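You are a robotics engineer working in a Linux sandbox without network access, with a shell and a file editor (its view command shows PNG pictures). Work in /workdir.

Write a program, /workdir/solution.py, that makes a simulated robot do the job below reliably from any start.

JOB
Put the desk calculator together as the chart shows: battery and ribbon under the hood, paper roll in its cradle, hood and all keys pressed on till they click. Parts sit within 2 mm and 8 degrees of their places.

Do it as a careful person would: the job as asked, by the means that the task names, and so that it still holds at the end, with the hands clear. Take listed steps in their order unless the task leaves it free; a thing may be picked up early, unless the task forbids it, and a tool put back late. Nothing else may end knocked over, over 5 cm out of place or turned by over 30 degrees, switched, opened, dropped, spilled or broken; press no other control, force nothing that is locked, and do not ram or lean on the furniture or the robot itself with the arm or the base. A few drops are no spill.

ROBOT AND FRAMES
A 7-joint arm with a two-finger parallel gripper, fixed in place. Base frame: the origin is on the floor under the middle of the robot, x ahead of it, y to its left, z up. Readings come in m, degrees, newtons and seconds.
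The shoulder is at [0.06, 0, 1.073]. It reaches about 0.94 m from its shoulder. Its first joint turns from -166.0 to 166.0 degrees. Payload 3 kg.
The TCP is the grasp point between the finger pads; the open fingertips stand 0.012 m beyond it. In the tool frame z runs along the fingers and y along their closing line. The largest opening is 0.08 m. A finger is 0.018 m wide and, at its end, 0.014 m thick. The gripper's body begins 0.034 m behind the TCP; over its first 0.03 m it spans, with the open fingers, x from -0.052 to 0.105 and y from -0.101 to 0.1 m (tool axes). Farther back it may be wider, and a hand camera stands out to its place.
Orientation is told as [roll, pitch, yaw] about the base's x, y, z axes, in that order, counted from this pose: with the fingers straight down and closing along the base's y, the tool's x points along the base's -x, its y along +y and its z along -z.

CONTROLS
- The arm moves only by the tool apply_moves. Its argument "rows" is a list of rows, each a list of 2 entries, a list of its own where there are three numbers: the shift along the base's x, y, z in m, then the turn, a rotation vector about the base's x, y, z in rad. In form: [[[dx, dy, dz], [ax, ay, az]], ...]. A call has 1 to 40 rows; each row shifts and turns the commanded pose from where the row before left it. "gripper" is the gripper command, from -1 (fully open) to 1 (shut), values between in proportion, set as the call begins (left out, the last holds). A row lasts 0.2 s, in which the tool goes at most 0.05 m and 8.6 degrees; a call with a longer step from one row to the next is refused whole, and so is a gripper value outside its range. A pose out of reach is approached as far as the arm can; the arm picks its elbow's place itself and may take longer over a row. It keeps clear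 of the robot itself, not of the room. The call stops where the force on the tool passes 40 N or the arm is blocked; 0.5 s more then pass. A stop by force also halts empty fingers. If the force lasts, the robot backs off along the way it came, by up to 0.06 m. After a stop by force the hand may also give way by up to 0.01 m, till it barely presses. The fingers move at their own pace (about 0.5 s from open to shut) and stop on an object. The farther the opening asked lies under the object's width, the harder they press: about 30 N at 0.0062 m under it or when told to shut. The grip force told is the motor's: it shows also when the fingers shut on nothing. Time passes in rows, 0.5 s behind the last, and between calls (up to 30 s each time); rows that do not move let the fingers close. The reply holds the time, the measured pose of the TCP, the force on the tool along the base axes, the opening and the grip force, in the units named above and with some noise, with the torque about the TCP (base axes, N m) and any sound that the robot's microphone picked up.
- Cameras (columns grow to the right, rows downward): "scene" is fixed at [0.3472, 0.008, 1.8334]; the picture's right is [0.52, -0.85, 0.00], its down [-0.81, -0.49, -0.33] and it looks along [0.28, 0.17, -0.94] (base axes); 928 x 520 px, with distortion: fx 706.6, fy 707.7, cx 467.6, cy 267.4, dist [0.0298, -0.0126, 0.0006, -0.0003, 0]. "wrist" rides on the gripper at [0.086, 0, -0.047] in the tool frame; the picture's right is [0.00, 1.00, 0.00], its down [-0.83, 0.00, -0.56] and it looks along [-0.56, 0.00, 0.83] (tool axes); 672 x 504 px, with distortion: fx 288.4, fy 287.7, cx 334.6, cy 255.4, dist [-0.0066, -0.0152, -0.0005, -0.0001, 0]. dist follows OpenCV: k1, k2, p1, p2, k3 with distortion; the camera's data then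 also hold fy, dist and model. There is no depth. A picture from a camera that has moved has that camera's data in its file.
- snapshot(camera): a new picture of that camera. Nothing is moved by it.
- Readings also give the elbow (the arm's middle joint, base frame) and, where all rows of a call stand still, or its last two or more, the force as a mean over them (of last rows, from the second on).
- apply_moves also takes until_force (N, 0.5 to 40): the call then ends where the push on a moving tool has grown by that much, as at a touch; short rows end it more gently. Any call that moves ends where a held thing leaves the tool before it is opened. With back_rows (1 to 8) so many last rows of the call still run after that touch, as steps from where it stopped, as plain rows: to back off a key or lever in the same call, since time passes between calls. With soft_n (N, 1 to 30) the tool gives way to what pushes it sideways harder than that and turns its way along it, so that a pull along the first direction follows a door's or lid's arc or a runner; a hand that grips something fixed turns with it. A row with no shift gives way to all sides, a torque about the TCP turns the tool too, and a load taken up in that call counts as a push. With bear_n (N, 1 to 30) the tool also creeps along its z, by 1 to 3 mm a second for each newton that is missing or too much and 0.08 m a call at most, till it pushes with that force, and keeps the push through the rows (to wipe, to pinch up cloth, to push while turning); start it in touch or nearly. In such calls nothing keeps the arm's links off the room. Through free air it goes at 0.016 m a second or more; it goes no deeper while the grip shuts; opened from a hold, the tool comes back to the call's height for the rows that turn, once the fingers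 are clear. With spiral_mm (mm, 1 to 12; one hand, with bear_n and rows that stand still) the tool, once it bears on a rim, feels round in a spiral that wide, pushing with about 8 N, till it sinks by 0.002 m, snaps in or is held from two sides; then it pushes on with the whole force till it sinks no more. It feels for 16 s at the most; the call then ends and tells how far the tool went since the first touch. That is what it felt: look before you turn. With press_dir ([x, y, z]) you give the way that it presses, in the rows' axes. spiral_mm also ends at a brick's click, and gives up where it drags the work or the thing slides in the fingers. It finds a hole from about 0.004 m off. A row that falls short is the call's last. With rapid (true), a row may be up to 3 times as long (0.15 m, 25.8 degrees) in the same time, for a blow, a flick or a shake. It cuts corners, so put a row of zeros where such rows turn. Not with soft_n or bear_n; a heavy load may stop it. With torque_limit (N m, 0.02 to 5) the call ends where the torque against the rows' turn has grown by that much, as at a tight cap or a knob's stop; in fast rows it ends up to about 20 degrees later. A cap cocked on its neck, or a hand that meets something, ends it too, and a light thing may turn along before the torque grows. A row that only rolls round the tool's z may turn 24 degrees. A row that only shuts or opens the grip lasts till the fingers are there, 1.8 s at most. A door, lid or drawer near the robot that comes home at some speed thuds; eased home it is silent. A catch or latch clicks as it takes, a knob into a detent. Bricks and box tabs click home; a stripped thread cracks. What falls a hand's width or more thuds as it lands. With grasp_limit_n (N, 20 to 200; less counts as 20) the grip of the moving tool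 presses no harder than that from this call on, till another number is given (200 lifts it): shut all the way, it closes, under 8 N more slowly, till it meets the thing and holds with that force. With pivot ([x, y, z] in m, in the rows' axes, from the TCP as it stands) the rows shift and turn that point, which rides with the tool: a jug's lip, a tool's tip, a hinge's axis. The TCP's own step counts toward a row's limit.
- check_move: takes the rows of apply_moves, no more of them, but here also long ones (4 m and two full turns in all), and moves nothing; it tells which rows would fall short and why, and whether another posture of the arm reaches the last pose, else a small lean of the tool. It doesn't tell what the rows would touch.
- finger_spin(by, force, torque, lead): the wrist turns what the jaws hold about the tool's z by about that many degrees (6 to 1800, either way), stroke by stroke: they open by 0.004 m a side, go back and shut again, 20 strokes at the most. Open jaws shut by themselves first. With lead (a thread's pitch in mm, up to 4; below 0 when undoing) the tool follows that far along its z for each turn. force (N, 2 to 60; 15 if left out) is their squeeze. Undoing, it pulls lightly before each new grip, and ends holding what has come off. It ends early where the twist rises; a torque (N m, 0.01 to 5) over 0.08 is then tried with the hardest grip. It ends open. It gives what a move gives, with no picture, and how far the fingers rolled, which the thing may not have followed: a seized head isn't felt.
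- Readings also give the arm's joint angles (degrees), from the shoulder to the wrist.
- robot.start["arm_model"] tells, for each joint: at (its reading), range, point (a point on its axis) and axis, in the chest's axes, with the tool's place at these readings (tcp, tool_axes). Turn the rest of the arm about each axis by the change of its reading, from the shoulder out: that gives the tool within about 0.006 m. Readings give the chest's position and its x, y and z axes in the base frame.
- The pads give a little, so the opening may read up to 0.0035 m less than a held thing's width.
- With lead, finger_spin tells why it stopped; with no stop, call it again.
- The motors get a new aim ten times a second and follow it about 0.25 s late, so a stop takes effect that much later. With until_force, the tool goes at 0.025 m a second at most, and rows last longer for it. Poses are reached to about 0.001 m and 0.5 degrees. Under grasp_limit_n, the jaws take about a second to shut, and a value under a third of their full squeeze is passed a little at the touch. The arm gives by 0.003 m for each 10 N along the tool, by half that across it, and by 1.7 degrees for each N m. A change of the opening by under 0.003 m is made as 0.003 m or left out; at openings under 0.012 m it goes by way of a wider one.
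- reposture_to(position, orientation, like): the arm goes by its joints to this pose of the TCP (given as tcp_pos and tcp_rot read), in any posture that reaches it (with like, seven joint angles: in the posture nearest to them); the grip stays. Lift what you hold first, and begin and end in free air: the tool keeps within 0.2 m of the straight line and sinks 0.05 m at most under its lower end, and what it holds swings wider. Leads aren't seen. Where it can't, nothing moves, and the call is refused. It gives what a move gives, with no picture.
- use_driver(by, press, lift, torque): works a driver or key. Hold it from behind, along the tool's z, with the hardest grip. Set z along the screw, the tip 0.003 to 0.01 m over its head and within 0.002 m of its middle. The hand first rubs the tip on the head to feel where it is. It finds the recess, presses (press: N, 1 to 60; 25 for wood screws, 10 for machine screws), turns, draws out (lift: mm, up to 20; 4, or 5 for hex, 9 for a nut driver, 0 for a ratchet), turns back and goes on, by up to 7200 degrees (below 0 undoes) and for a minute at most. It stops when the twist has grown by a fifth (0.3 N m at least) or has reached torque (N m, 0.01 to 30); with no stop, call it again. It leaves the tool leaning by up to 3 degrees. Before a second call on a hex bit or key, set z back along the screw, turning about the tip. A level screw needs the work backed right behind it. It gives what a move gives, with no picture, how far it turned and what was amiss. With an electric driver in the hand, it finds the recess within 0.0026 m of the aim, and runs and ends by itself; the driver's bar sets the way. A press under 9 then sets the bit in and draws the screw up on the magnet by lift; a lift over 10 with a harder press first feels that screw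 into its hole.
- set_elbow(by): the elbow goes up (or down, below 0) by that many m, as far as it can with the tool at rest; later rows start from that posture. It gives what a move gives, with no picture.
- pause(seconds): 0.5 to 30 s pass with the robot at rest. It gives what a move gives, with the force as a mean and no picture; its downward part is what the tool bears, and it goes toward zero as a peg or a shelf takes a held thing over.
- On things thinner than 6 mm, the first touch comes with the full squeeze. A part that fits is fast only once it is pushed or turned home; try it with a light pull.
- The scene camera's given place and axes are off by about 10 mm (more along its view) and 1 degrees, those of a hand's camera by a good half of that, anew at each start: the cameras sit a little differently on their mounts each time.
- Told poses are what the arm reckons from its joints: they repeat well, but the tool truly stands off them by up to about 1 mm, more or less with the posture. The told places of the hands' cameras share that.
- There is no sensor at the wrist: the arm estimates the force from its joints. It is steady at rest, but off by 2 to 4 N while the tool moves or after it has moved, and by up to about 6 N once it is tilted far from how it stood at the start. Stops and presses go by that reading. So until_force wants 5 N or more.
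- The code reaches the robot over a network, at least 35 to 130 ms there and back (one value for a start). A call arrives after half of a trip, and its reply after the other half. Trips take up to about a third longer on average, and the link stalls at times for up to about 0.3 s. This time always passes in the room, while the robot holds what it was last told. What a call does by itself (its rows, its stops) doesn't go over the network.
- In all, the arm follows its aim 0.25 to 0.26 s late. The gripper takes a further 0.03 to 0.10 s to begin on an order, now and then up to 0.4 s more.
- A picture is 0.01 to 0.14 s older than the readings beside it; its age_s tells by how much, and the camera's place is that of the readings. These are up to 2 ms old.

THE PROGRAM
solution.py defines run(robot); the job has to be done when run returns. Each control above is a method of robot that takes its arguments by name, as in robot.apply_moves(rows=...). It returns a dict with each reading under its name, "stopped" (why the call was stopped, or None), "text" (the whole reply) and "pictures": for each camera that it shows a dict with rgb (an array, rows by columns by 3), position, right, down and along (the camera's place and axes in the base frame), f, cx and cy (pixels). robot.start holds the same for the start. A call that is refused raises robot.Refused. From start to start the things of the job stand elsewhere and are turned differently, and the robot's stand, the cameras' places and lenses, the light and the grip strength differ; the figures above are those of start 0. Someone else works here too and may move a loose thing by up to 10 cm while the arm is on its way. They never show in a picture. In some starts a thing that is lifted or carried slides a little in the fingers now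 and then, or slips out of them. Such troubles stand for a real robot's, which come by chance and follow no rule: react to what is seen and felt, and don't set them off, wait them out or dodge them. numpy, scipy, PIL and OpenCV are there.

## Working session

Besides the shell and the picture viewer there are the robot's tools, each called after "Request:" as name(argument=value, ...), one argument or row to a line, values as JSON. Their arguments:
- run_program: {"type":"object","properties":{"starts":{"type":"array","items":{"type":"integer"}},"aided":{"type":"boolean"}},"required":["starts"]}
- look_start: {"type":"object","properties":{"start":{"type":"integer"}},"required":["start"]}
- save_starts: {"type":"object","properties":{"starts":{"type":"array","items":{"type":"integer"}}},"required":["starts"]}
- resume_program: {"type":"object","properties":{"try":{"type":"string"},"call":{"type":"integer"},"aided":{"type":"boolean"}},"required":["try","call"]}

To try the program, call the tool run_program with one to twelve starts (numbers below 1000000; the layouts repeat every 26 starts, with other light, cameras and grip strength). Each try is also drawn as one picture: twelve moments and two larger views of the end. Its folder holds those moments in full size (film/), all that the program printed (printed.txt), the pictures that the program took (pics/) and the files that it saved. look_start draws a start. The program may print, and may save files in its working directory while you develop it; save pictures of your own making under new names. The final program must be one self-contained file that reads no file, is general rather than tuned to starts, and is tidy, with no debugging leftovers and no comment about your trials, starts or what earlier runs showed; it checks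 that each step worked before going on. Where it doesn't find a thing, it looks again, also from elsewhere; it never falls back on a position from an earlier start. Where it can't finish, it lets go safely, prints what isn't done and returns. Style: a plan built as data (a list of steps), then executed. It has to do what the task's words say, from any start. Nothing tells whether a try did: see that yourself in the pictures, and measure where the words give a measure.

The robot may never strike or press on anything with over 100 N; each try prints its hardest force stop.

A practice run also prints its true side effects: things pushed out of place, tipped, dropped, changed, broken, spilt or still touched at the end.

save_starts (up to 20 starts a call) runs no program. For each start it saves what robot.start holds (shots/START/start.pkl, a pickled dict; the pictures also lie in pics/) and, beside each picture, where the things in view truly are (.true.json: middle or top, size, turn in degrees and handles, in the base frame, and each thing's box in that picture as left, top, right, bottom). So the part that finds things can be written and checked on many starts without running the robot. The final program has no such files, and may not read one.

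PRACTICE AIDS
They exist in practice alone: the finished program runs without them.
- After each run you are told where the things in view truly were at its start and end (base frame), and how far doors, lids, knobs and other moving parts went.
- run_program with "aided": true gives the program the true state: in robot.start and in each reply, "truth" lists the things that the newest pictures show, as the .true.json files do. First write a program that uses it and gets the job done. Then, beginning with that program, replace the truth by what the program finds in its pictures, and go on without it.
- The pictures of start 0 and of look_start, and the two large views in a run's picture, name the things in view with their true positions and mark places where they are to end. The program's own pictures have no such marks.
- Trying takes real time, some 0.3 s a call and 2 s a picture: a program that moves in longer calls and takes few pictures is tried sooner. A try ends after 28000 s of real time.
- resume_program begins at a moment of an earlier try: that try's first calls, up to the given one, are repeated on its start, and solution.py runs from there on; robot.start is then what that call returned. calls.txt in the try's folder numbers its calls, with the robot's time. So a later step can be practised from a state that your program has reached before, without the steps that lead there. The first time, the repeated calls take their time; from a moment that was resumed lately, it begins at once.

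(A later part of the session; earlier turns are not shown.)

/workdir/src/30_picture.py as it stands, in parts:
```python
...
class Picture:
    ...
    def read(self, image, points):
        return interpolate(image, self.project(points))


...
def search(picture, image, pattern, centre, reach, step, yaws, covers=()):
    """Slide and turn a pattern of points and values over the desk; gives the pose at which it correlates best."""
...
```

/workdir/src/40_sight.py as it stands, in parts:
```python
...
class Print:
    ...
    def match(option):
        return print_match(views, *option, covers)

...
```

```bash
cd /workdir; cat src/40_sight.py src/45_strays.py src/80_plan.py; cat dev/hooks.py; cat dev/lib.py; cat dev/v4.py
```

```text
# ---------------------------------------------------------------- finding the parts

ON_DESK = np.array([0.01, 0.01, 0.0005, 0.003, 0.003, 0.3])
ON_SEAT = np.array([0.005, 0.005, 0.0005, 0.02, 0.02, 0.1])
WIDE_REACHES = (14, 8, 4, 2, 1.5)


@dataclass
class Sighting:
    part: Part
    frame: np.ndarray
    score: float


def propose(picture, parts, covers, desk):
    """Poses on the desk at which a picture looks like one of the parts, the likeliest first."""
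    found, middle = [], picture.eye[:2] + 0.1 * unit(picture.frame[:2, 2])
    for kind in {type(part) for part in parts}:
        group = [part for part in parts if type(part) is kind]
        step, level = kind.coarseness * MM, desk + group[0].height * (1 if kind.printed else 0.5)
        axis = np.arange(-0.22 - 9 * step, 0.22 + 9 * step, step)
        floor = grid(middle[0] + axis, middle[1] + axis, [level])
        image = picture.rgb @ np.float32(kind.tint) if kind.printed else picture.greyness
        layer = blurred(picture.read(image, floor).reshape(len(axis), -1), 0.5)
        mean = cv2.blur(layer, (11, 11))
        spread = np.sqrt(np.maximum(cv2.blur(layer * layer, (11, 11)) - mean * mean, 0))
        cells = np.argwhere(spread[8:-8, 8:-8] > (0.09 * mean[8:-8, 8:-8] + 2 if kind.printed else 0.005)) + 8
        places = floor.reshape(len(axis), -1, 3)[tuple(cells.T)]
        seen = picture.sees(places, covers) & (np.linalg.norm(places[:, :2] - picture.eye[:2], axis=1) < 0.27)
        cells, places = cells[seen], places[seen]
        patches = normalised(layer[cells[:, :1] + DISC[:, 0], cells[:, 1:] + DISC[:, 1]])
        for part in group if len(cells) else []:
            match = patches @ part.templates.T
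            best = match.max(1)
            for _ in range(3):
                k = best.argmax()
                if best[k] > 0.6:
                    found.append(Sighting(part, pose(*places[k, :2], desk, TURNS[match[k].argmax()]), float(best[k])))
                best[np.linalg.norm(places - places[k], axis=1) < part.size.min()] = 0
    return sorted(found, key=lambda sighting: -sighting.score)


class Print:
    """A part's print as one picture should show it, apart from the uneven light on its face."""

    def __init__(self, picture, part, frame, covers):
        seen = picture.sees(carry(frame, part.face), covers)
        self.picture, self.points, self.visible = picture, part.face[seen], seen.mean() > 0.5
        self.image = picture.rgb @ np.float32(part.tint)
        if self.visible:
            x, y = self.points[:, :2].T / MM
            self.light = np.linalg.qr(np.c_[np.ones(len(x)), x, y, x * x, x * y, y * y])[0]
            self.wanted = self.evened(part.shades[seen])

    def evened(self, shades):
        return unit(shades - self.light @ (shades @ self.light))

    def shown(self, frame):
        return self.evened(self.picture.read(self.image, carry(frame, self.points)))


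def print_match(pictures, part, frame, covers=()):
    """How well the pictures show the part's print at this pose; glare in one of them counts for little."""
    prints = [Print(picture, part, frame, covers) for picture in pictures]
    matches = [own.shown(frame) @ own.wanted for own in prints if own.visible] or [0.0]
    return (np.mean(matches) + max(matches)) / 2


def fit_part(pictures, part, start, covers=(), leeway=ON_DESK, reaches=(5, 2.5, 1.5), with_print=True):
    """The pose that fits a part's outline and print best, and the share of its outline that agrees."""
    prints = [Print(picture, part, start, covers) for picture in pictures if part.printed and with_print]
    step, leeway = np.zeros(7), np.r_[leeway, 0.4]  # the last unknown: by how many pixels blur swells the outline
    widths = np.minimum(leeway, [0.1 * MM] * 3 + [0.005] * 3 + [0.1])
    for reach in reaches:
        frame = start @ twist(step[:6])
        edges = [find_edges(picture, picture.off_wood, frame,
                            outline(picture, frame, part.hull, part.rounding, part.size.sum() / 30), reach, covers)
                 for picture in pictures]

        def residuals(p):
            moved = start @ twist(p[:6])
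            outlines = [softened(e.misfit(moved) + p[6], max(reach / 4, 0.5)) for e in edges]
            shades = [8 * (own.shown(moved) - own.wanted) for own in prints if own.visible]
            return np.concatenate([*outlines, *shades, p / leeway])

        def slopes(p):
            here = residuals(p)
            return np.stack([(residuals(p + change) - here) / change.sum() for change in np.diag(widths)], 1)

        step = least_squares(residuals, step, slopes, x_scale=leeway, max_nfev=8, xtol=1e-3).x
    frame = start @ twist(step[:6])
    return frame, agreement(edges, frame)[0]


def best_views(pictures, part, frame, covers, count=3):
    """The nearest pictures that show most of the part."""
    good = [picture for picture in pictures if picture.sees(carry(frame, part.hull), covers).mean() > 0.6]
    return sorted(good, key=lambda picture: np.linalg.norm(picture.eye - frame[:3, 3]))[:count]


def examine(pictures, part, frame, covers):
    """Fit a part near a rough pose, read which one it is and how it is turned, and score the fit."""
    views = best_views(pictures, part, frame, covers)
    if not views:
        return Sighting(part, frame, 0.0)
    if not part.printed:
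        fits = [fit_part(views, part, frame, covers, reaches=WIDE_REACHES)]
        fits += [fit_part(views, part, fits[0][0] @ slip, covers, reaches=WIDE_REACHES) for slip in part.slips]
        return Sighting(part, *max(fits, key=lambda fit: fit[1]))

    def match(option):
        return print_match(views, *option, covers)

    if not isinstance(part, Key):
        _, frame = max(((part, frame @ pose(yaw=turn)) for turn in TURNS), key=match)
    frame, _ = fit_part(views, part, frame, covers, reaches=(5, 2.5), with_print=False)
    alike = [other for other in PARTS if (other.size == part.size).all()]
    part, frame = max(((other, frame @ pose(yaw=turn)) for other in alike for turn in part.turns), key=match)
    frame, share = fit_part(views, part, frame, covers, reaches=(2.5, 1.5))
    return Sighting(part, frame, np.sqrt(max(match((part, frame)), 0) * share))

# ---------------------------------------------------------------- finding a part that lies anyhow

CUBE_TURNS = [twist(np.r_[0, 0, 0, turn]) for turn in Rotation.create_group("O").as_rotvec()]
ANYHOW = np.array([0.01, 0.01, 0.01, 0.2, 0.2, 0.2])
DIRECTIONS = 8


def edge_maps(picture):
    """For each of several directions, how clearly an edge runs that way near each pixel."""
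    image = blurred(picture.off_wood, 0.9)
    dx, dy = cv2.Sobel(image, -1, 1, 0) / 8, cv2.Sobel(image, -1, 0, 1) / 8
    across = np.array([np.linalg.norm(dy * np.cos(angle) - dx * np.sin(angle), axis=2)
                       for angle in np.arange(DIRECTIONS) * np.pi / DIRECTIONS], np.float32)
    ceiling = cv2.dilate(across.max(0), np.ones((5, 5))) + 1.5
    clearness = np.maximum(across - 1.2 * np.roll(across, DIRECTIONS // 2, 0), 0) / ceiling
    return np.array([blurred(cv2.dilate(layer, np.ones((3, 3))), 1.5) for layer in clearness])


@lru_cache(maxsize=None)
def edge_pieces(part):
    """Short pieces of a part's edges: their places from its middle, their spans, and the faces on either side."""
    hull, pieces = ConvexHull(part.hull), []
    normals = hull.equations[:, :3]
    for (face, corner), other in np.ndenumerate(hull.neighbors):
        if face < other and normals[face] @ normals[other] < 0.999:
            start, end = part.hull[np.delete(hull.simplices[face], corner)]
            count = int(8 * np.linalg.norm(end - start) / part.size.sum()) + 1
            first = start + part.rounding * unit(normals[face] + normals[other]) - part.middle[:3, 3]
            pieces += [(first + (end - start) * (k + 0.5) / count, (end - start) / count, normals[face], normals[other])
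                       for k in range(count)]
    return np.array(pieces).transpose(1, 0, 2)


def outline_scores(picture, maps, part, turn, middles):
    """How well the picture's edges follow the outline of the turned part, for many places of its middle."""
    places, spans, left, right = edge_pieces(part) @ turn[:3, :3].T
    to_eye = picture.eye - middles
    on_outline = (to_eye @ left.T > (places * left).sum(1)) != (to_eye @ right.T > (places * right).sum(1))
    which, piece = np.nonzero(on_outline)
    ends = [picture.project(middles[which] + (places + side * spans)[piece]) for side in (-0.5, 0.5)]
    run = ends[1] - ends[0]
    column, row = np.clip((ends[0] + ends[1]) / 2 + 0.5, 0, np.array(maps.shape[:0:-1]) - 1).astype(int).T
    direction = np.round(np.arctan2(run[:, 1], run[:, 0]) * DIRECTIONS / np.pi).astype(int) % DIRECTIONS
    length = np.hypot(*run.T)
    return np.bincount(which, maps[direction, row, column] * length) / np.bincount(which, length)


def sweep(pictures, part, resting_places, covers):
    """The poses at which the part's outline fits the pictures best; resting_places gives middles for a height."""
    maps, found = [edge_maps(picture) for picture in pictures], []
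    kinds = {round(part.lying_on(face)[1][2], 4): FACES[face] for face in (3, 1, 0)}
    for height, way_up in kinds.items():
        middles = resting_places(height)
        seen = np.array([picture.sees(middles + UP * height / 2, covers, 0)
                         & (np.linalg.norm(middles - picture.eye, axis=1) < 0.36) for picture in pictures])
        middles, seen = middles[seen.sum(0) > 1], seen[:, seen.sum(0) > 1]
        sides = np.abs(way_up[:2, :3]) @ part.size
        for yaw in np.linspace(0, 90 if np.ptp(sides) < MM else 180, int(np.clip(sides.sum() / MM / 3.5, 6, 30)), False):
            turn = pose(yaw=yaw) @ way_up
            total, count = np.full(len(middles), 0.3), np.ones(len(middles))
            for picture, own_maps, own in zip(pictures, maps, seen):
                own = own & (total / count > 0.27)
                total[own] += outline_scores(picture, own_maps, part, turn, middles[own])
                count[own] += 1
            scores = total / count
            found += [Sighting(part, pose(*middles[k]) @ turn @ inv(part.middle), scores[k]) for k in np.argsort(-scores)[:30]]
    best = []
    for guess in sorted(found, key=lambda sighting: -sighting.score):
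        rivals = [other for other in best if apart(other.frame @ part.middle, guess.frame @ part.middle) < part.size.min() / 2]
        if len(rivals) < 2 and all(abs(tilt_of(other.frame) - tilt_of(guess.frame)) > 45 for other in rivals):
            best.append(guess)
        if len(best) == 20:
            break
    return best


def fit_anyhow(pictures, part, frame, covers):
    """Fit a part in any attitude, and tell by its print which way round it lies."""
    views = best_views(pictures, part, frame, covers, 5)
    if len(views) < 2:
        return Sighting(part, frame, 0.0)
    frame, share = max((fit_part(views, part, frame, covers, ANYHOW, reaches, with_print=False)
                        for reaches in ((4, 2.5, 1.5), (8, 5, 2.5, 1.5))), key=lambda fit: fit[1])
    options = [frame @ part.middle @ turn @ inv(part.middle) for turn in CUBE_TURNS
               if np.allclose(np.abs(turn[:3, :3]) @ part.size, part.size)]

    def merit(option):
        if not part.printed:
            return option[2, 2]
        face = carry(option, part.face)
        facing = [view for view in views
                  if unit(view.eye - face.mean(0)) @ option[:3, 2] > 0.25 and view.sees(face, covers).mean() > 0.7]
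        return print_match(facing, part, option, covers) if facing else 0.45

    return Sighting(part, max(options, key=merit), share)


# ---------------------------------------------------------------- the plan

ATTEMPTS, ROUNDS = 4, 2


@dataclass(frozen=True)
class Step:
    """A line of the plan; nothing after a vital step is begun till that has worked."""
    task: str
    action: object
    arguments: tuple = ()
    vital: bool = True


PLAN = [
    Step("find the calculator", Job.find_calculator),
    Step("measure how the hand's camera sits", Job.calibrate),
    Step("find the chart", Job.find_chart),
    Step("find the parts", Job.survey),
    *[Step(f"fit the {part.name}", Job.install, (part,), vital=not isinstance(part, Key)) for part in PARTS],
    Step("look the calculator over", Job.review),
]


def attempt(task, action, *arguments):
    """Run an action; gives the trouble that it met, if any."""
    try:
        action(*arguments)
    except (Trouble, ValueError, LookupError, cv2.error) as trouble:
        print(f"{task}: {trouble}")
        return trouble
    return None


def carry_out(step, job):
    for _ in range(ATTEMPTS):
        trouble = attempt(step.task, step.action, job, *step.arguments)
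        if trouble is None:
            return True
        if isinstance(attempt("get clear", job.recover) or trouble, Missing):
            break
    return False


def run(robot):
    job, waiting = Job(robot), list(PLAN)
    for _ in range(ROUNDS):
        for step in list(waiting):
            if carry_out(step, job):
                waiting.remove(step)
            elif step.vital:
                break
    attempt("withdraw", job.withdraw)
    print("Not done: " + "; ".join(step.task for step in waiting) if waiting else "The calculator is put together.")

# ======== dev hooks
import pickle,time,traceback,functools
import warnings; warnings.simplefilter("ignore")
CAP=2000
LOG=[];OUT=open('dev.txt','w');JOB=[None];T0=time.time();CALLS=[0]
def say(*a):
    print(*a,file=OUT,flush=True)
def fp(F,ref=None):
    if F is None: return 'None'
    if ref is not None: F=inv(ref)@F
    r=Rotation.from_matrix(F[:3,:3]).as_euler('xyz',degrees=True)
    return '[%.2f %.2f %.2f | %.1f %.1f %.1f]'%(*F[:3,3]*1e3,*r)
def calc():
    j=JOB[0]; return j.desk.calculator if j is not None and j.desk.calculator is not None else np.eye(4)
_send=Arm.follow
def send(self,rows,opening=None,**o):
    r=_send(self,rows,opening,**o); s=self.state; CALLS[0]+=1
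    e=(inv(calc())@self.tool-inv(calc())@rows[-1])[:3,3]*1e3
    say('   #%d t%.0f n%d'%(CALLS[0],s['time_s'],len(rows)),'' if opening is None else 'op%.0f'%(opening*1e3),'uf' if 'until_force' in o else 'spiral' if o else '',fp(self.tool@FINGERS_DOWN,calc()),'e(%.1f %.1f %.1f)'%tuple(e),'w%.1f'%(s['width']*1e3),'F(%.0f %.0f %.0f)'%tuple(s.get('mean force',s['force'])),'q(%.0f %.0f %.0f)'%tuple(s['joint angles'][i] for i in (0,2,6)),s.get('heard',''),'TOUCH '+r[14:50] if r and "row's line" in r else r or '')
    return r
Arm.follow=send
def look(self):
    data=self.robot.snapshot(camera="wrist"); CALLS[0]+=1
    j=JOB[0]; d=dict(data['pictures']['wrist']); rgb=d.pop('rgb')
    LOG.append(dict(data=d,jpg=cv2.imencode('.png',np.asarray(rgb))[1],tool=self.tool,opening=self.opening,truth=data.get('truth'),tag='/'.join(STACK),mount=self.mount,calc=j.desk.calculator,held=j.held and j.held.name,hold=j.tool_on_part,seated=[p.name for p in j.desk.seated],lying={p.name:f for p,f in j.desk.lying.items()}))
    say('   #%d look %d'%(CALLS[0],len(LOG)-1))
    hand = finger_boxes(self.opening + 1 * MM) + HAND_BODY[:1]
    return Picture(data['pictures']['wrist'], self.mount, [box.at(self.tool) for box in hand])
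Arm.look=look
_ov=Arm.overview
def overview(self):
    CALLS[0]+=1; return _ov(self)
Arm.overview=overview
_st=Arm.straighten
def straighten(self):
    CALLS[0]+=1; _st(self); say('   #%d STRAIGHTEN'%CALLS[0],self.state['joint angles'],self.state['stopped'])
Arm.straighten=straighten
STACK=[]
def wrap(cls,name,show=None,stack=True):
    f=getattr(cls,name)
    @functools.wraps(f)
    def g(self,*a,**k):
        if cls is Job: JOB[0]=self
        if time.time()-T0>CAP: raise RuntimeError('time cap')
        label=name+''.join(':'+x.name for x in a if isinstance(x,Part))
        if stack: STACK.append(label); say(' '*len(STACK)+label,'real %.0f'%(time.time()-T0))
        try:
            r=f(self,*a,**k)
            if show: say('     ->',name,show(self,r,*a))
            return r
        except Trouble as t:
            say('     TROUBLE',label,t); raise
        except Exception:
            say('     CRASH',traceback.format_exc()); raise
        finally:
            if stack: STACK.pop()
    setattr(cls,name,g)
for n in ('find_calculator','find_chart','relocate_calculator','survey','install','set_down','insert','press','withdraw','approach','recover','find','inspect','review','track_down'):
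    if hasattr(Job,n): wrap(Job,n)
wrap(Job,'calibrate',lambda j,r:(np.round(untwist(j.arm.mount)*[1e3,1e3,1e3,57.3,57.3,57.3],2),fp(j.desk.calculator),fp(j.desk.chart,j.desk.calculator)))
wrap(Job,'pick',lambda j,r,*a:fp(j.tool_on_part@FINGERS_DOWN)+str(r))
wrap(Job,'study',lambda j,r,p,f:(r,fp(f),fp(j.desk.lying.get(p))))
wrap(Desk,'hunt',lambda d,r,pics,p,*a:[('%.2f'%s.score,fp(s.frame)) for s in r[:3]],False)
wrap(Desk,'free_place',lambda d,r,*a:(fp(r[0]),fp(r[1])),False)
wrap(Job,'plan_grip',lambda j,r,*a:(fp(r[0].tool@FINGERS_DOWN),r[0].purpose,round(r[1]*1e3),round(r[0].cost)),False)
wrap(Job,'sits_right',lambda j,r,*a:(a[0].name,bool(r)),False)
wrap(Desk,'notice',lambda d,r,*a:' '.join('%s:%.2f'%(p.name,s.score) for p,s in r.items()),False)
INN=[0]
_n=Desk.notice
def notice(self,p,*a):
    INN[0]=1
    try: return _n(self,p,*a)
    finally: INN[0]=0
Desk.notice=notice
def wrapf(name,show):
    f=globals()[name]
    def g(*a,**k):
        r=f(*a,**k); t=show(r,*a)
        if t: say('     ->',name,t)
        return r
    globals()[name]=g
wrapf('fit_calculator',lambda r,p,s,*a:None if 'calibrate' in STACK else (fp(r[0],s),round(r[1],2),r[2]))
wrapf('spot_chart',lambda r,*a:('%.2f'%r[0],fp(r[1],calc())))
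wrapf('examine',lambda r,p,part,f,c:(r.part.name,round(float(r.score),2),fp(r.frame,f)) if STACK[-1][:4]=='appr' and not INN[0] else None)
wrapf('fit_part',lambda r,p,part,f,*a:(fp(r[0],f),round(r[1],2),round(float(print_match(p,part,r[0])),2)) if STACK and (STACK[-1].split(':')[0] in('insert','install','inspect','review') or len(a)>1 and a[1] is ON_SEAT) else None)
PLAN=[Step(s.task,getattr(Job,s.action.__name__),s.arguments,s.vital) for s in PLAN]
_run=run
def run(robot):
    try: _run(robot)
    except Exception: say(traceback.format_exc()); print(traceback.format_exc()[-600:])
    j=JOB[0]
    pickle.dump(dict(log=LOG,mount=j.arm.mount,calc=j.desk.calculator,chart=j.desk.chart),open('log.pkl','wb'))
    print('seated',len(j.desk.seated),'real %.0f'%(time.time()-T0))
import glob,sys,pickle,json,time
sys.path.insert(0,'/workdir/dev')
for _f in sorted(glob.glob('/workdir/src/*.py')): exec(compile(open(_f).read(),_f,'exec'))
from mont import mont
def truth(i):
    T={}
    for c in ('scene','wrist'):
        for t in json.load(open(f'/workdir/shots/{i%26}/pics/000_{c}.true.json'))['things']: T[t['name']]=t
    return T
def tpose(t): return pose(*t['centre'][:2],t['foot_top_z'][0],t['yaw'])
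def load(run,lazy=False):
    D=pickle.load(open(f'/workdir/runs/{run}/log.pkl','rb'))
    for e in D['log']:
        if 'jpg' in e: e['data']['rgb']=cv2.imdecode(e['jpg'],1)
        if lazy: continue
        e['pic']=Picture(e['data'],e.get('mount',D['mount']) if e['tag'] not in('first','cal','calibrate','find_calculator') else D['mount'],[b.at(e['tool']) for b in finger_boxes(e['opening']+MM)+HAND_BODY[:1]])
    return D
def rect(P,F,xr,yr,z,res,image=None):
    xs=np.arange(xr[0],xr[1]+1e-9,res); ys=np.arange(yr[1],yr[0]-1e-9,-res)
    X=carry(F,np.stack(np.broadcast_arrays(xs[None,:],ys[:,None],z),-1)*MM)
    uv=P.project(X).astype(np.float32)
    return cv2.remap(P.rgb if image is None else image,uv[...,0],uv[...,1],cv2.INTER_CUBIC)
NAMES={'battery':'block battery','ribbon':'ribbon cassette','roll':'calculator paper roll','hood':'hood','7':'seven keycap','8':'eight keycap','9':'nine keycap','C':'clear keycap','4':'four keycap','5':'five keycap','6':'six keycap','ST':'subtotal keycap','1':'one keycap','2':'two keycap','3':'three keycap','ADD':'add keycap','0':'zero keycap','00':'double'}
def err(F,t,part):
    G=tpose(t)
    if part.name=='battery': G=G@pose(0,-0.00175)
    d=inv(G)@F
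    return '(%.1f %.1f %.1f %.0f)'%(*d[:3,3]*1e3,yaw_of(d)) if np.linalg.norm(d[:3,3])<0.01 else 'far'
PART={p.name:p for p in PARTS}

def pic(e,mount=None): return Picture(e['data'],e['mount'] if mount is None else mount,[b.at(e['tool']) for b in finger_boxes(e['opening']+MM)+HAND_BODY[:1]])
def fp(F,ref=None):
    if F is None: return 'None'
    if ref is not None: F=inv(ref)@F
    r=Rotation.from_matrix(F[:3,:3]).as_euler('xyz',degrees=True)
    return '[%.2f %.2f %.2f | %.1f %.1f %.1f]'%(*F[:3,3]*1e3,*r)
# v4.py cols scale run:idx,idx ...
exec(open('dev/lib.py').read())
ims=[]
for a in sys.argv[3:]:
    run,idx=a.split(':'); D=load(run,True)
    for i in eval('['+idx+']'):
        im=D['log'][i]['data']['rgb'].copy(); cv2.putText(im,'%s %d %s'%(run[4:],i,D['log'][i]['tag'][-20:]),(5,20),0,0.7,(0,255,0),2); ims.append(im)
mont(ims,int(sys.argv[1]),'/tmp/a.png',float(sys.argv[2]))
```

```bash
cd /workdir; ls runs | tail -20; grep -n "install:ST" runs/026_start40/dev.txt | head; awk '/install:ST/{c++} c==1' runs/026_start40/dev.txt | head -80 | cut -c1-220
```

```text
019_start25
022_start26
022_start27
022_start28
022_start32
023_start27
024_start27
025_start27
026_start29
026_start30
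026_start31
026_start33
026_start34
026_start35
026_start36
026_start37
026_start38
026_start39
026_start40
026_start53
527: install:ST real 763
575:     TROUBLE install:ST the ST did not go home
578: install:ST real 842
596:     TROUBLE install:ST the hand cannot get at the ST
599: install:ST real 910
617:     TROUBLE install:ST the hand cannot get at the ST
620: install:ST real 989
638:     TROUBLE install:ST the hand cannot get at the ST
1002: install:ST real 1590
1020:     TROUBLE install:ST the hand cannot get at the ST
 install:ST real 763
  pick:ST real 763
   approach:ST real 763
   #310 t532 n15   [12.11 -91.85 260.13 | 0.3 0.1 97.6] e(0.1 -0.1 0.1) w0.0 F(-0 -1 -1) q(92 -38 6)  
   #311 STRAIGHTEN [51.4, -9.4, 1.4, 134.2, 0.7, 55.2, -0.7] None
     -> plan_grip ('[-6.32 0.00 20.96 | 0.0 10.0 180.0]', 'seat', 25, 37)
   #312 t538 n12 op25  [202.09 54.56 120.33 | -0.1 9.7 24.1] e(-0.5 0.2 -0.5) w25.0 F(-1 -0 -1) q(40 -8 44)  
   #313 look 80
     -> notice ST:0.98 4:0.83 8:0.74
   #314 t540 n5   [148.26 29.97 51.14 | -0.1 9.7 24.2] e(-0.2 -0.2 0.3) w25.0 F(-1 -0 -0) q(42 -6 45)  
   #315 look 81
     -> examine ('ST', 0.91, '[0.02 0.11 0.27 | 0.2 0.0 -0.3]')
     -> examine ('ST', 0.82, '[0.46 0.13 0.64 | 0.1 -0.0 -0.1]')
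   #316 t542 n1   [148.48 30.31 38.14 | -0.0 10.4 23.7] e(-0.1 0.4 -0.0) w25.0 F(-2 -0 -1) q(44 -7 44)  
   #317 t543 n6  uf [148.69 29.66 21.74 | -0.0 10.4 23.7] e(0.1 -0.2 0.6) w25.0 F(-1 -0 -0) q(43 -6 44)  
   #318 t544 n1 op0  [148.69 29.66 21.74 | -0.0 10.4 23.7] e(0.1 -0.2 0.6) w17.8 F(-1 0 -0) q(43 -6 44)  
     -> pick [-6.32 0.00 21.55 | 0.0 10.0 180.0]True
  insert:ST real 777
   #319 t550 n25   [-3.72 -25.01 87.07 | 0.0 10.2 179.8] e(-0.4 -0.0 0.5) w17.8 F(-0 -0 0) q(45 10 -63)  
   #320 look 82
     -> fit_part ('[2.28 0.31 1.32 | 0.8 -1.7 -0.1]', 0.86, 0.93)
     -> fit_calculator ('[-0.02 -0.07 0.19 | 0.0 0.0 -0.1]', 1.0, 58)
   #321 t551 n1   [-3.79 -24.88 75.58 | -0.1 10.2 179.7] e(-0.5 0.3 0.0) w17.8 F(0 -1 0) q(45 10 -62)  
   #322 t553 n6  uf [-3.65 -25.17 68.68 | 0.0 10.2 179.7] e(-0.3 0.0 0.1) w17.8 F(-0 0 0) q(45 10 -62)  
   #323 t554 n1 op25  [-3.58 -25.24 68.68 | 0.0 10.2 -179.8] e(-0.3 -0.0 0.1) w24.8 F(0 1 0) q(45 10 -62)  
  press:ST real 791
   #324 t555 n3   [2.57 -24.78 79.18 | 0.0 0.1 -180.0] e(-0.4 0.2 1.1) w24.8 F(1 -1 0) q(37 16 -75)  
   #325 t556 n1 op0  [3.20 -25.00 78.28 | 0.0 0.1 -180.0] e(0.3 -0.1 0.0) w0.0 F(1 -0 0) q(37 16 -75)  
   #326 t559 n8  uf [3.42 -24.80 66.88 | -0.1 0.1 -180.0] e(0.4 0.2 1.8) w0.0 F(2 -0 4) q(37 15 -75)  
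   #327 t560 n5   [3.36 -24.31 66.58 | -0.2 0.0 -180.0] e(0.3 0.7 4.5) w0.0 F(2 -1 9) q(37 15 -75)  
   #328 t562 n5   [3.08 -23.31 66.38 | -0.2 -0.1 -180.0] e(0.0 1.7 7.3) w0.0 F(1 -3 15) q(37 15 -75)  
   #329 t564 n5   [3.65 -22.89 65.98 | -0.5 -0.2 -180.0] e(0.5 2.4 9.9) w0.0 F(1 -2 20) q(37 15 -75)  
   #330 t565 n5   [3.66 -22.33 65.68 | -0.6 -0.2 -180.0] e(0.4 3.1 12.6) w0.0 F(2 -3 27) q(37 15 -75)  
   #331 t567 n5   [4.02 -21.70 65.38 | -0.8 -0.3 -180.0] e(0.5 3.9 15.3) w0.0 F(3 -4 31) q(37 15 -75)  
   #332 t568 n4   [8.54 -22.58 61.18 | -0.4 -0.1 -180.0] e(4.7 3.2 12.9) w0.0 F(8 -10 30) q(36 15 -75)  stopped in row 4: the force on the tool passed its limit at 130 N (the readings are from after the stop); the comman
   #333 t570 n4   [8.54 -22.58 61.18 | -0.4 0.0 -180.0] e(-1.1 0.2 1.9) w0.0 F(-5 2 5) q(37 15 -75)  
   #334 t571 n5   [8.61 -22.94 61.18 | -0.2 -0.1 179.9] e(-0.4 0.1 4.9) w0.0 F(-7 -1 12) q(36 15 -75)  
  press:ST real 819
   #335 t572 n2   [4.34 -24.59 77.68 | -0.4 -0.1 179.8] e(1.4 0.4 -0.4) w0.0 F(-0 -1 0) q(36 16 -75)  
   #336 t573 n1 op0  [3.92 -24.30 77.48 | -0.4 -0.1 179.8] e(0.3 0.5 -0.4) w0.0 F(-1 -1 -0) q(36 16 -75)  
   #337 t575 n8  uf [4.20 -24.60 67.08 | 0.0 0.1 179.9] e(1.2 0.4 2.0) w0.0 F(-1 -1 0) q(37 16 -75)  TOUCH  8: the force on the tool changed by
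   #338 t577 n5   [4.21 -24.03 66.98 | -0.1 0.0 179.9] e(1.1 0.9 2.9) w0.0 F(-2 -2 6) q(36 16 -75)  
   #339 t578 n5   [4.00 -23.82 66.98 | -0.2 0.0 179.9] e(0.9 1.3 5.9) w0.0 F(-1 -3 13) q(36 16 -75)  
   #340 t580 n5   [4.00 -23.82 66.88 | -0.4 -0.1 179.9] e(0.8 1.5 8.8) w0.0 F(-4 -4 19) q(36 16 -75)  
   #341 t582 n5   [4.07 -23.75 66.78 | -0.5 -0.2 -180.0] e(0.8 1.9 11.7) w0.0 F(-5 -6 26) q(36 16 -75)  
   #342 t583 n5   [4.00 -23.67 66.68 | -0.7 -0.3 -180.0] e(0.7 2.7 14.6) w0.0 F(-4 -7 32) q(36 16 -75)  
   #343 t585 n4   [4.07 -23.75 66.68 | -0.9 -0.3 -180.0] e(0.6 3.2 16.1) w0.0 F(-3 -5 33) q(36 16 -75)  
   #344 t586 n4   [4.07 -23.75 66.68 | -0.9 -0.3 -180.0] e(0.5 3.6 17.2) w0.0 F(-4 -5 35) q(36 16 -75)  
```

```bash
cd /workdir; grep -n "install:5\|TROUBLE" runs/026_start33/dev.txt | head -20; awk '/install:5/{c++} c==1' runs/026_start33/dev.txt | head -70 | cut -c1-220
```

```text
150:     TROUBLE insert:hood a move was stopped: stopped in row 1: the force on the tool passed its limit at 40 N (the readings are from after the stop); the commanded pose is now the measured one
151:     TROUBLE install:hood a move was stopped: stopped in row 1: the force on the tool passed its limit at 40 N (the readings are from after the stop); the commanded pose is now the measured one
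752: install:5 real 979
797:     TROUBLE install:5 the 5 did not go home
800: install:5 real 1051
 install:5 real 979
  pick:5 real 979
   approach:5 real 979
     -> plan_grip ('[0.00 6.32 20.96 | 0.0 10.0 90.0]', 'seat', 31, 37)
   #434 t697 n9 op31  [-204.90 66.40 120.76 | 0.1 10.2 153.5] e(0.3 0.2 0.2) w30.9 F(0 -0 1) q(40 7 -53)  
   #435 look 98
     -> notice 5:0.97
   #436 t699 n5   [-150.77 38.76 50.21 | 0.1 10.2 153.5] e(0.4 -0.1 -0.4) w30.9 F(0 -0 -0) q(37 3 -56)  
   #437 look 99
     -> examine ('5', 0.97, '[-0.01 -0.01 0.82 | 0.0 -0.0 -0.2]')
     -> examine ('5', 0.97, '[-0.01 -0.03 0.06 | -0.0 -0.0 -0.1]')
   #438 t700 n1   [-151.10 39.12 38.01 | 0.2 10.2 153.5] e(-0.0 0.3 -0.4) w30.9 F(1 0 0) q(37 3 -55)  
   #439 t702 n6  uf [-151.01 38.91 21.41 | -0.3 10.0 153.1] e(0.1 0.0 0.0) w30.9 F(0 -1 0) q(37 3 -54)  
   #440 t703 n1 op0  [-150.94 38.84 21.31 | -0.3 10.0 153.1] e(0.1 -0.1 -0.1) w17.7 F(0 -1 0) q(37 3 -54)  
     -> pick [0.00 6.19 20.87 | 0.0 10.0 90.0]True
  insert:5 real 989
   #441 t706 n14   [-52.70 -18.54 85.61 | -0.1 10.0 90.0] e(0.3 0.3 -0.3) w17.7 F(-0 0 0) q(33 -4 -15)  
   #442 look 100
     -> fit_part ('[-1.11 -1.03 0.69 | 0.4 -0.1 0.3]', 0.89, 0.89)
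     -> fit_calculator ('[-0.46 -0.15 0.13 | -0.0 0.0 0.1]', 1.0, 35)
   #443 t707 n1   [-51.75 -18.83 74.88 | -0.1 10.0 90.0] e(0.3 -0.0 0.0) w17.7 F(1 -0 0) q(33 -4 -15)  
   #444 t709 n6  uf [-51.95 -18.90 68.38 | -0.1 10.0 90.0] e(0.1 -0.1 0.0) w17.7 F(0 -0 -0) q(33 -4 -15)  
   #445 t710 n1 op25  [-51.95 -18.90 68.38 | -0.1 10.0 90.0] e(0.0 -0.1 -0.0) w24.9 F(0 -1 -0) q(33 -4 -15)  
  press:5 real 999
   #446 t711 n3   [-52.82 -24.70 77.77 | -0.3 0.1 90.0] e(0.2 0.3 -0.3) w24.9 F(0 -1 -1) q(31 -3 -18)  
   #447 t712 n1 op0  [-52.89 -24.63 77.97 | -0.3 0.1 90.0] e(0.1 0.3 -0.1) w0.0 F(0 -0 -0) q(31 -3 -18)  
   #448 t714 n8  uf [-52.67 -24.27 73.87 | -0.3 0.1 90.0] e(0.4 0.7 8.8) w0.0 F(-1 -0 0) q(31 -3 -18)  TOUCH  5: the force on the tool changed by
   #449 t715 n5   [-52.95 -24.13 73.27 | -0.3 -0.0 90.0] e(0.0 0.8 2.4) w0.0 F(-2 -1 6) q(31 -3 -18)  
   #450 t717 n5   [-53.02 -24.20 73.07 | -0.4 -0.2 90.0] e(0.0 0.9 5.2) w0.0 F(-1 -1 10) q(31 -3 -18)  
   #451 t718 n5   [-53.16 -23.92 72.77 | -0.4 -0.3 90.0] e(-0.1 1.3 7.9) w0.0 F(-3 -2 16) q(31 -3 -18)  
   #452 t720 n5   [-52.88 -23.92 72.37 | -0.3 -0.5 90.2] e(0.2 1.6 10.5) w0.0 F(-6 -2 22) q(31 -3 -18)  
   #453 t722 n5   [-52.88 -23.78 72.17 | -0.4 -0.8 90.2] e(0.4 2.2 13.3) w0.0 F(-6 -3 27) q(31 -3 -18)  
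   #454 t723 n5   [-52.81 -23.57 72.07 | -0.5 -1.0 90.2] e(0.7 3.0 16.1) w0.0 F(-6 -2 31) q(31 -3 -18)  
   #455 t724 n4   [-52.81 -23.28 71.97 | -0.5 -1.2 90.2] e(0.9 3.8 17.6) w0.0 F(-6 -3 35) q(31 -3 -18)  
  press:5 real 1024
   #456 t725 n2   [-53.38 -25.41 77.87 | -0.3 0.1 90.0] e(-0.3 -0.4 -0.2) w0.0 F(1 1 -1) q(31 -3 -18)  
   #457 t726 n1 op0  [-53.17 -25.20 78.07 | -0.3 0.1 90.0] e(0.1 0.1 0.1) w0.0 F(1 1 -1) q(31 -3 -18)  
   #458 t728 n8  uf [-53.16 -25.05 73.97 | -0.3 0.1 90.0] e(-0.1 -0.0 8.9) w0.0 F(-0 0 0) q(31 -3 -18)  TOUCH  5: the force on the tool changed by
   #459 t729 n5   [-53.16 -25.05 73.87 | -0.3 -0.0 90.0] e(0.0 0.2 2.9) w0.0 F(-2 -1 6) q(31 -3 -18)  
   #460 t731 n5   [-53.16 -24.91 73.67 | -0.3 -0.2 90.1] e(0.1 0.6 5.7) w0.0 F(-5 -2 13) q(31 -3 -18)  
   #461 t732 n5   [-53.02 -24.77 73.47 | -0.2 -0.5 90.1] e(0.4 1.2 8.5) w0.0 F(-4 -4 18) q(31 -2 -18)  
   #462 t734 n5   [-52.95 -24.70 73.37 | -0.1 -0.6 90.2] e(0.5 1.9 11.4) w0.0 F(-5 -3 22) q(31 -2 -18)  
   #463 t736 n5   [-53.02 -24.63 73.27 | -0.2 -0.9 90.2] e(0.5 2.5 14.3) w0.0 F(-5 -3 28) q(31 -2 -18)  
   #464 t737 n5   [-52.95 -24.56 73.17 | -0.2 -1.2 90.2] e(0.7 3.2 17.0) w0.0 F(-5 -3 33) q(30 -2 -19)  
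   #465 t738 n4   [-52.88 -24.49 73.17 | -0.2 -1.2 90.2] e(0.9 3.8 18.1) w0.0 F(-6 -3 35) q(30 -2 -19)  
```

```bash
cd /workdir; sed -n 797,830p runs/026_start33/dev.txt | cut -c1-200; python3 dev/v4.py 3 0.9 026_start40:81,82,83 026_start33:99,100,101
```

```text
     TROUBLE install:5 the 5 did not go home
 recover real 1049
   #466 t740 n2   [-53.75 -27.75 85.17 | 0.0 -0.0 90.1] e(0.0 0.6 0.1) w0.0 F(-0 0 0) q(31 -2 -18)  
 install:5 real 1051
  pick:5 real 1051
   approach:5 real 1051
    study:5 real 1051
   #467 t743 n16 op80  [-72.21 -19.43 148.95 | 0.2 0.0 -14.7] e(0.1 -0.2 -0.1) w79.8 F(0 -1 0) q(46 -16 86)  
   #468 look 101
   #469 t747 n14 op80  [-59.07 -43.62 148.75 | -0.4 -0.2 73.2] e(-0.1 0.6 -0.3) w79.8 F(-0 1 0) q(35 -6 -1)  
   #470 look 102
   #471 t750 n14 op80  [-33.89 -30.90 148.59 | -0.2 0.2 161.0] e(0.1 -0.0 -0.5) w79.8 F(1 -0 0) q(26 -0 -90)  
   #472 look 103
   #473 t754 n15 op80  [-47.74 -5.72 149.49 | 0.1 -0.2 -107.0] e(-0.4 0.2 0.4) w79.8 F(0 0 -0) q(15 13 -176)  
   #474 look 104
     -> notice 
     -> hunt [('0.56', '[559.08 266.80 826.54 | -80.1 1.0 -44.5]'), ('0.36', '[581.03 280.86 858.20 | 178.5 8.7 28.3]'), ('0.31', '[544.09 253.93 857.28 | 11.3 82.6 -13.3]')]
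     -> study (False, '[559.91 267.64 822.63 | -0.0 0.1 -45.0]', 'None')
    find:5 real 1068
   #475 t764 n26 op80  [-53.22 -25.18 169.97 | -0.3 0.0 73.0] e(-0.1 -0.1 0.1) w79.8 F(-0 0 0) q(34 -6 -1)  
   #476 look 105
     -> notice 
   #477 t767 n13 op80  [-53.22 -25.04 169.97 | 0.1 -0.2 -7.0] e(-0.1 0.0 0.1) w79.8 F(0 -0 1) q(44 -17 77)  
   #478 look 106
     -> notice 
   #479 t773 n24 op80  [-52.93 -25.46 170.17 | 0.0 0.2 153.0] e(0.2 -0.4 0.3) w79.8 F(0 0 -0) q(27 2 -80)  
   #480 look 107
     -> notice 
   #481 t776 n13 op80  [-53.29 -25.11 169.57 | 0.3 -0.1 -127.0] e(-0.1 -0.0 -0.3) w79.8 F(1 1 1) q(22 7 -158)  
   #482 look 108
     -> notice 
     track_down:5 real 1086
     -> hunt [('0.61', '[719.23 369.93 823.60 | -177.5 6.1 47.5]'), ('0.53', '[566.12 275.30 843.64 | -143.6 -78.8 -173.3]'), ('0.50', '[717.37 363.16 825.39 | -91.3 4.4 -133.4]')]
      study:5 real 1091
```

View /tmp/a.png

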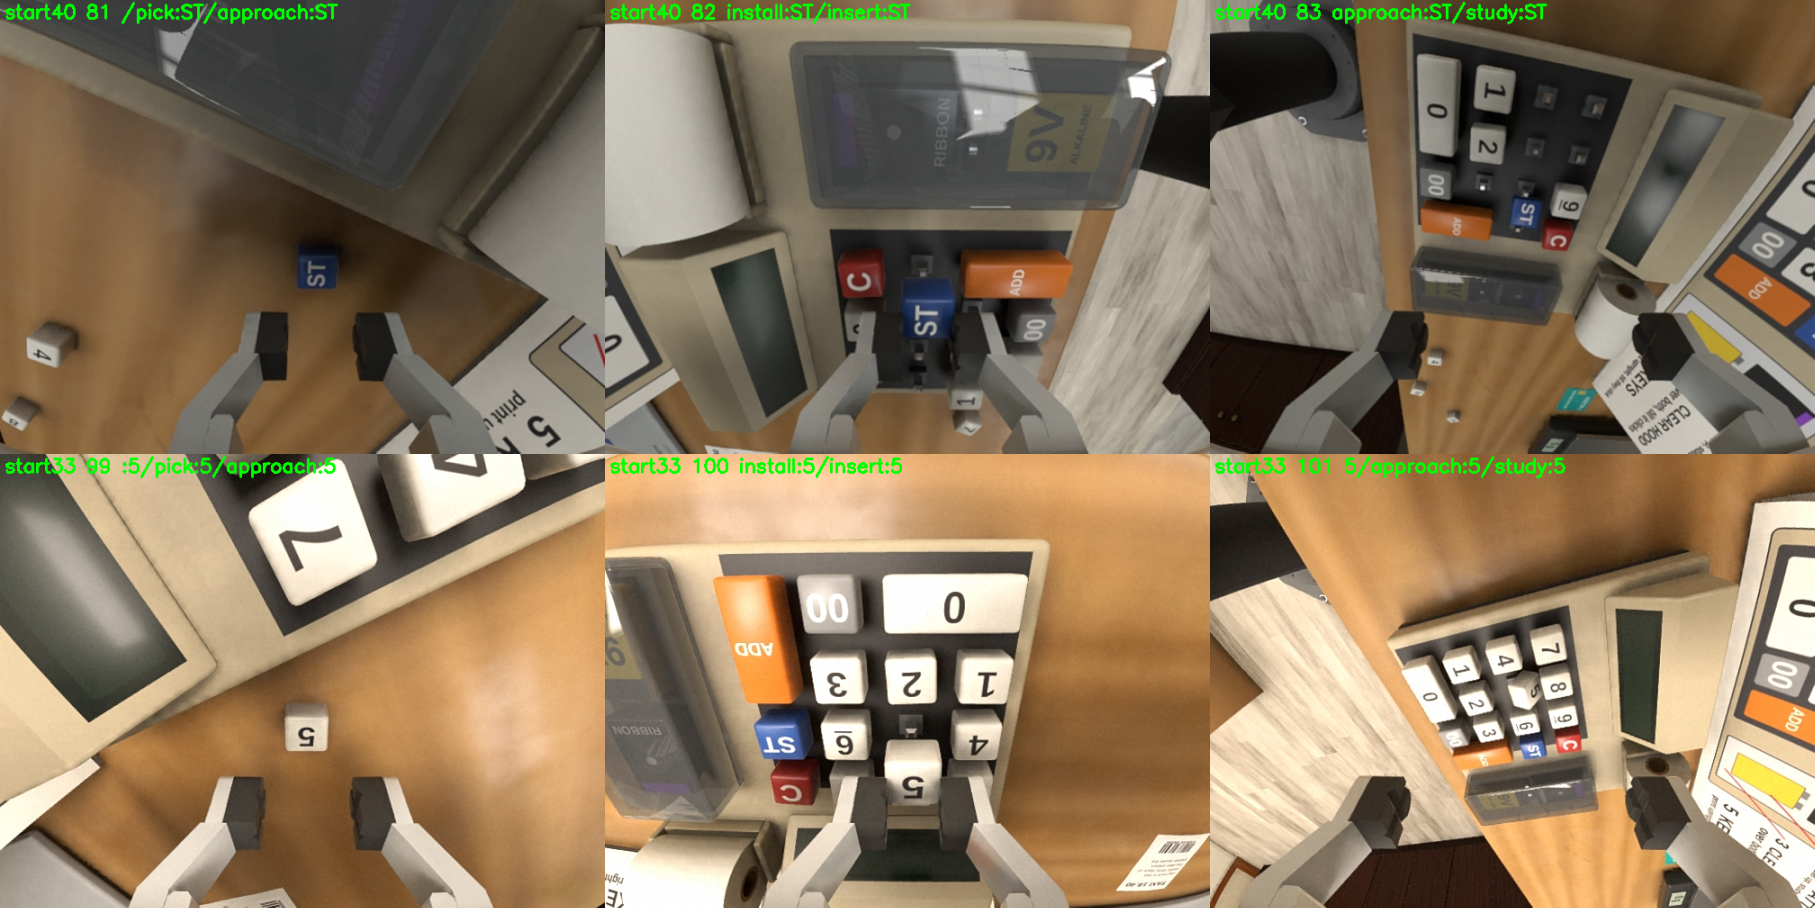

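```bash
cd /workdir; cat > dev/s1.py <<'E'
import re,glob,sys,collections
rows=[]
for f in sorted(glob.glob('runs/0*_start*/dev.txt')):
    run=f.split('/')[1]
    if int(run[:3])<int(sys.argv[1]): continue
    L=open(f).read().split('\n')
    for i,l in enumerate(L):
        m=re.match(r'\s+insert:(\S+) real',l)
        if not m: continue
        name=m.group(1)
        g=re.search(r'-> pick \[(\S+) (\S+) (\S+) \| (\S+) (\S+) (\S+)\]',L[i-1])
        if not g: continue
        g=list(map(float,g.groups()))
        j=i+1; seg=[]
        while j<len(L) and not re.match(r'\s+(inspect|recover|install)',L[j]): seg.append(L[j]); j+=1
        t='\n'.join(seg)
        ins=t.split('press:')[0]
        tr=re.search(r'TROUBLE \S+ (.*)',t)
        rows.append((run,name,g,'spiral' in ins,'TOUCH' in ins,t.count(' press:'),tr.group(1)[:40] if tr else '',ins))
C=collections.defaultdict(list)
for r in rows:
    kind=r[1] if r[1] in('battery','ribbon','hood','roll') else 'long' if r[1] in('0','ADD') else 'key'
    g=r[2]; import math
    # offset of the fingertip centre from the part's middle
    p=math.radians(g[4]); 
    off=math.hypot(g[0],g[1])
    C[kind,round(abs(g[4])),round(off)].append(r)
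for k in sorted(C):
    v=C[k]; print(k,len(v),'spiral',sum(r[3] for r in v),'touch',sum(r[4] for r in v),'2press',sum(r[5]>1 for r in v),[ (r[0],r[1],r[6]) for r in v if r[6] and 'leaves' not in r[6]][:9])
E
python3 dev/s1.py 14 | cut -c1-700
```

```text
('battery', 0, 0) 31 spiral 2 touch 3 2press 0 [('022_start26', 'battery', 'a move was stopped: stopped in row 13: t'), ('026_start35', 'battery', 'the battery slid in the fingers'), ('026_start37', 'battery', 'the battery does not go in')]
('battery', 0, 1) 3 spiral 0 touch 0 2press 0 []
('battery', 0, 11) 2 spiral 0 touch 0 2press 0 []
('battery', 10, 1) 2 spiral 0 touch 0 2press 0 []
('battery', 10, 2) 1 spiral 0 touch 0 2press 0 []
('hood', 0, 0) 33 spiral 3 touch 7 2press 0 [('016_start5', 'hood', 'a move was stopped: stopped in row 5: th'), ('017_start18', 'hood', 'a move was stopped: stopped in row 5: th'), ('017_start18', 'hood', 'the hood does not go in'), ('019_start17', 'hood', 'the arm fell short of a pose'), ('026_start35', 'hood', 'the hood slid in the fingers'), ('026_start53', 'hood', 'the hood does not go in')]
('hood', 0, 1) 1 spiral 0 touch 0 2press 0 [('019_start17', 'hood', 'the arm fell short of a pose')]
('hood', 10, 1) 1 spiral 0 touch 0 2press 0 []
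('hood', 20, 2) 1 spiral 0 touch 0 2press 0 []
('hood', 20, 30) 3 spiral 0 touch 0 2press 0 [('026_start33', 'hood', 'a move was stopped: stopped in row 1: th')]
('hood', 25, 2) 1 spiral 0 touch 0 2press 0 []
('hood', 30, 2) 1 spiral 0 touch 0 2press 0 []
('hood', 30, 3) 1 spiral 1 touch 0 2press 0 []
('key', 0, 0) 283 spiral 95 touch 87 2press 0 [('016_start5', '1', 'a move was stopped: stopped in row 7: th'), ('022_start26', '1', 'a move was stopped: stopped in row 9: th'), ('022_start26', '9', 'a move was stopped: stopped in row 14: t'), ('026_start30', '6', 'a move was stopped: stopped in row 19: t'), ('026_start31', '6', 'a move was stopped: stopped in row 6: th'), ('026_start31', '5', 'a move was stopped: stopped in row 8: th'), ('026_start40', '6', 'the 6 does not go in'), ('026_start40', '6', 'the 6 does not go in'), ('026_start40', '6', 'the 6 does not go in')]
('key', 0, 1) 22 spiral 8 touch 8 2press 0 [('016_start6', '6', 'a move was stopped: stopped in row 11: t')]
('key', 0, 4) 2 spiral 0 touch 0 2press 0 []
('key', 0, 5) 3 spiral 1 touch 0 2press 0 []
('key', 10, 1) 4 spiral 2 touch 2 2press 0 []
('key', 10, 2) 9 spiral 1 touch 4 2press 0 []
('key', 10, 3) 1 spiral 1 touch 1 2press 0 []
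('key', 10, 6) 21 spiral 1 touch 1 2press 2 [('016_start10', '4', 'the 4 does not go in'), ('026_start33', '5', 'the 5 did not go home'), ('026_start40', 'ST', 'the ST did not go home')]
('key', 10, 7) 9 spiral 0 touch 0 2press 0 []
('key', 20, 3) 6 spiral 1 touch 1 2press 0 []
('key', 20, 4) 2 spiral 0 touch 0 2press 0 []
('key', 40, 11) 1 spiral 0 touch 0 2press 0 []
('long', 0, 0) 58 spiral 18 touch 22 2press 0 [('016_start6', '0', 'the 0 slid in the fingers'), ('016_start6', '0', 'a move was stopped: stopped in row 15: t'), ('017_start18', 'ADD', 'the ADD slid in the fingers'), ('026_start40', 'ADD', 'a move was stopped: stopped in row 8: th')]
('long', 0, 1) 3 spiral 0 touch 0 2press 0 []
('long', 0, 12) 1 spiral 0 touch 0 2press 0 []
('long', 10, 1) 2 spiral 1 touch 0 2press 0 []
('long', 10, 2) 1 spiral 0 touch 0 2press 0 []
('long', 20, 3) 1 spiral 0 touch 0 2press 0 []
('long', 20, 9) 1 spiral 1 touch 1 2press 1 [('016_start7', 'ADD', 'the arm fell short of a pose')]
('ribbon', 0, 0) 26 spiral 5 touch 5 2press 0 [('019_start25', 'ribbon', 'the ribbon does not go in')]
('ribbon', 0, 1) 1 spiral 0 touch 0 2press 0 []
('ribbon', 0, 11) 3 spiral 2 touch 1 2press 0 []
('ribbon', 10, 1) 4 spiral 2 touch 2 2press 0 []
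('ribbon', 10, 12) 1 spiral 1 touch 1 2press 0 []
('roll', 0, 0) 34 spiral 8 touch 1 2press 0 [('019_start25', 'roll', 'the roll slid in the fingers'), ('026_start34', 'roll', 'the roll slid in the fingers'), ('026_start36', 'roll', 'a move was stopped: stopped in row 9: th')]
('roll', 0, 1) 1 spiral 0 touch 0 2press 0 []
('roll', 10, 0) 2 spiral 0 touch 0 2press 0 []
```

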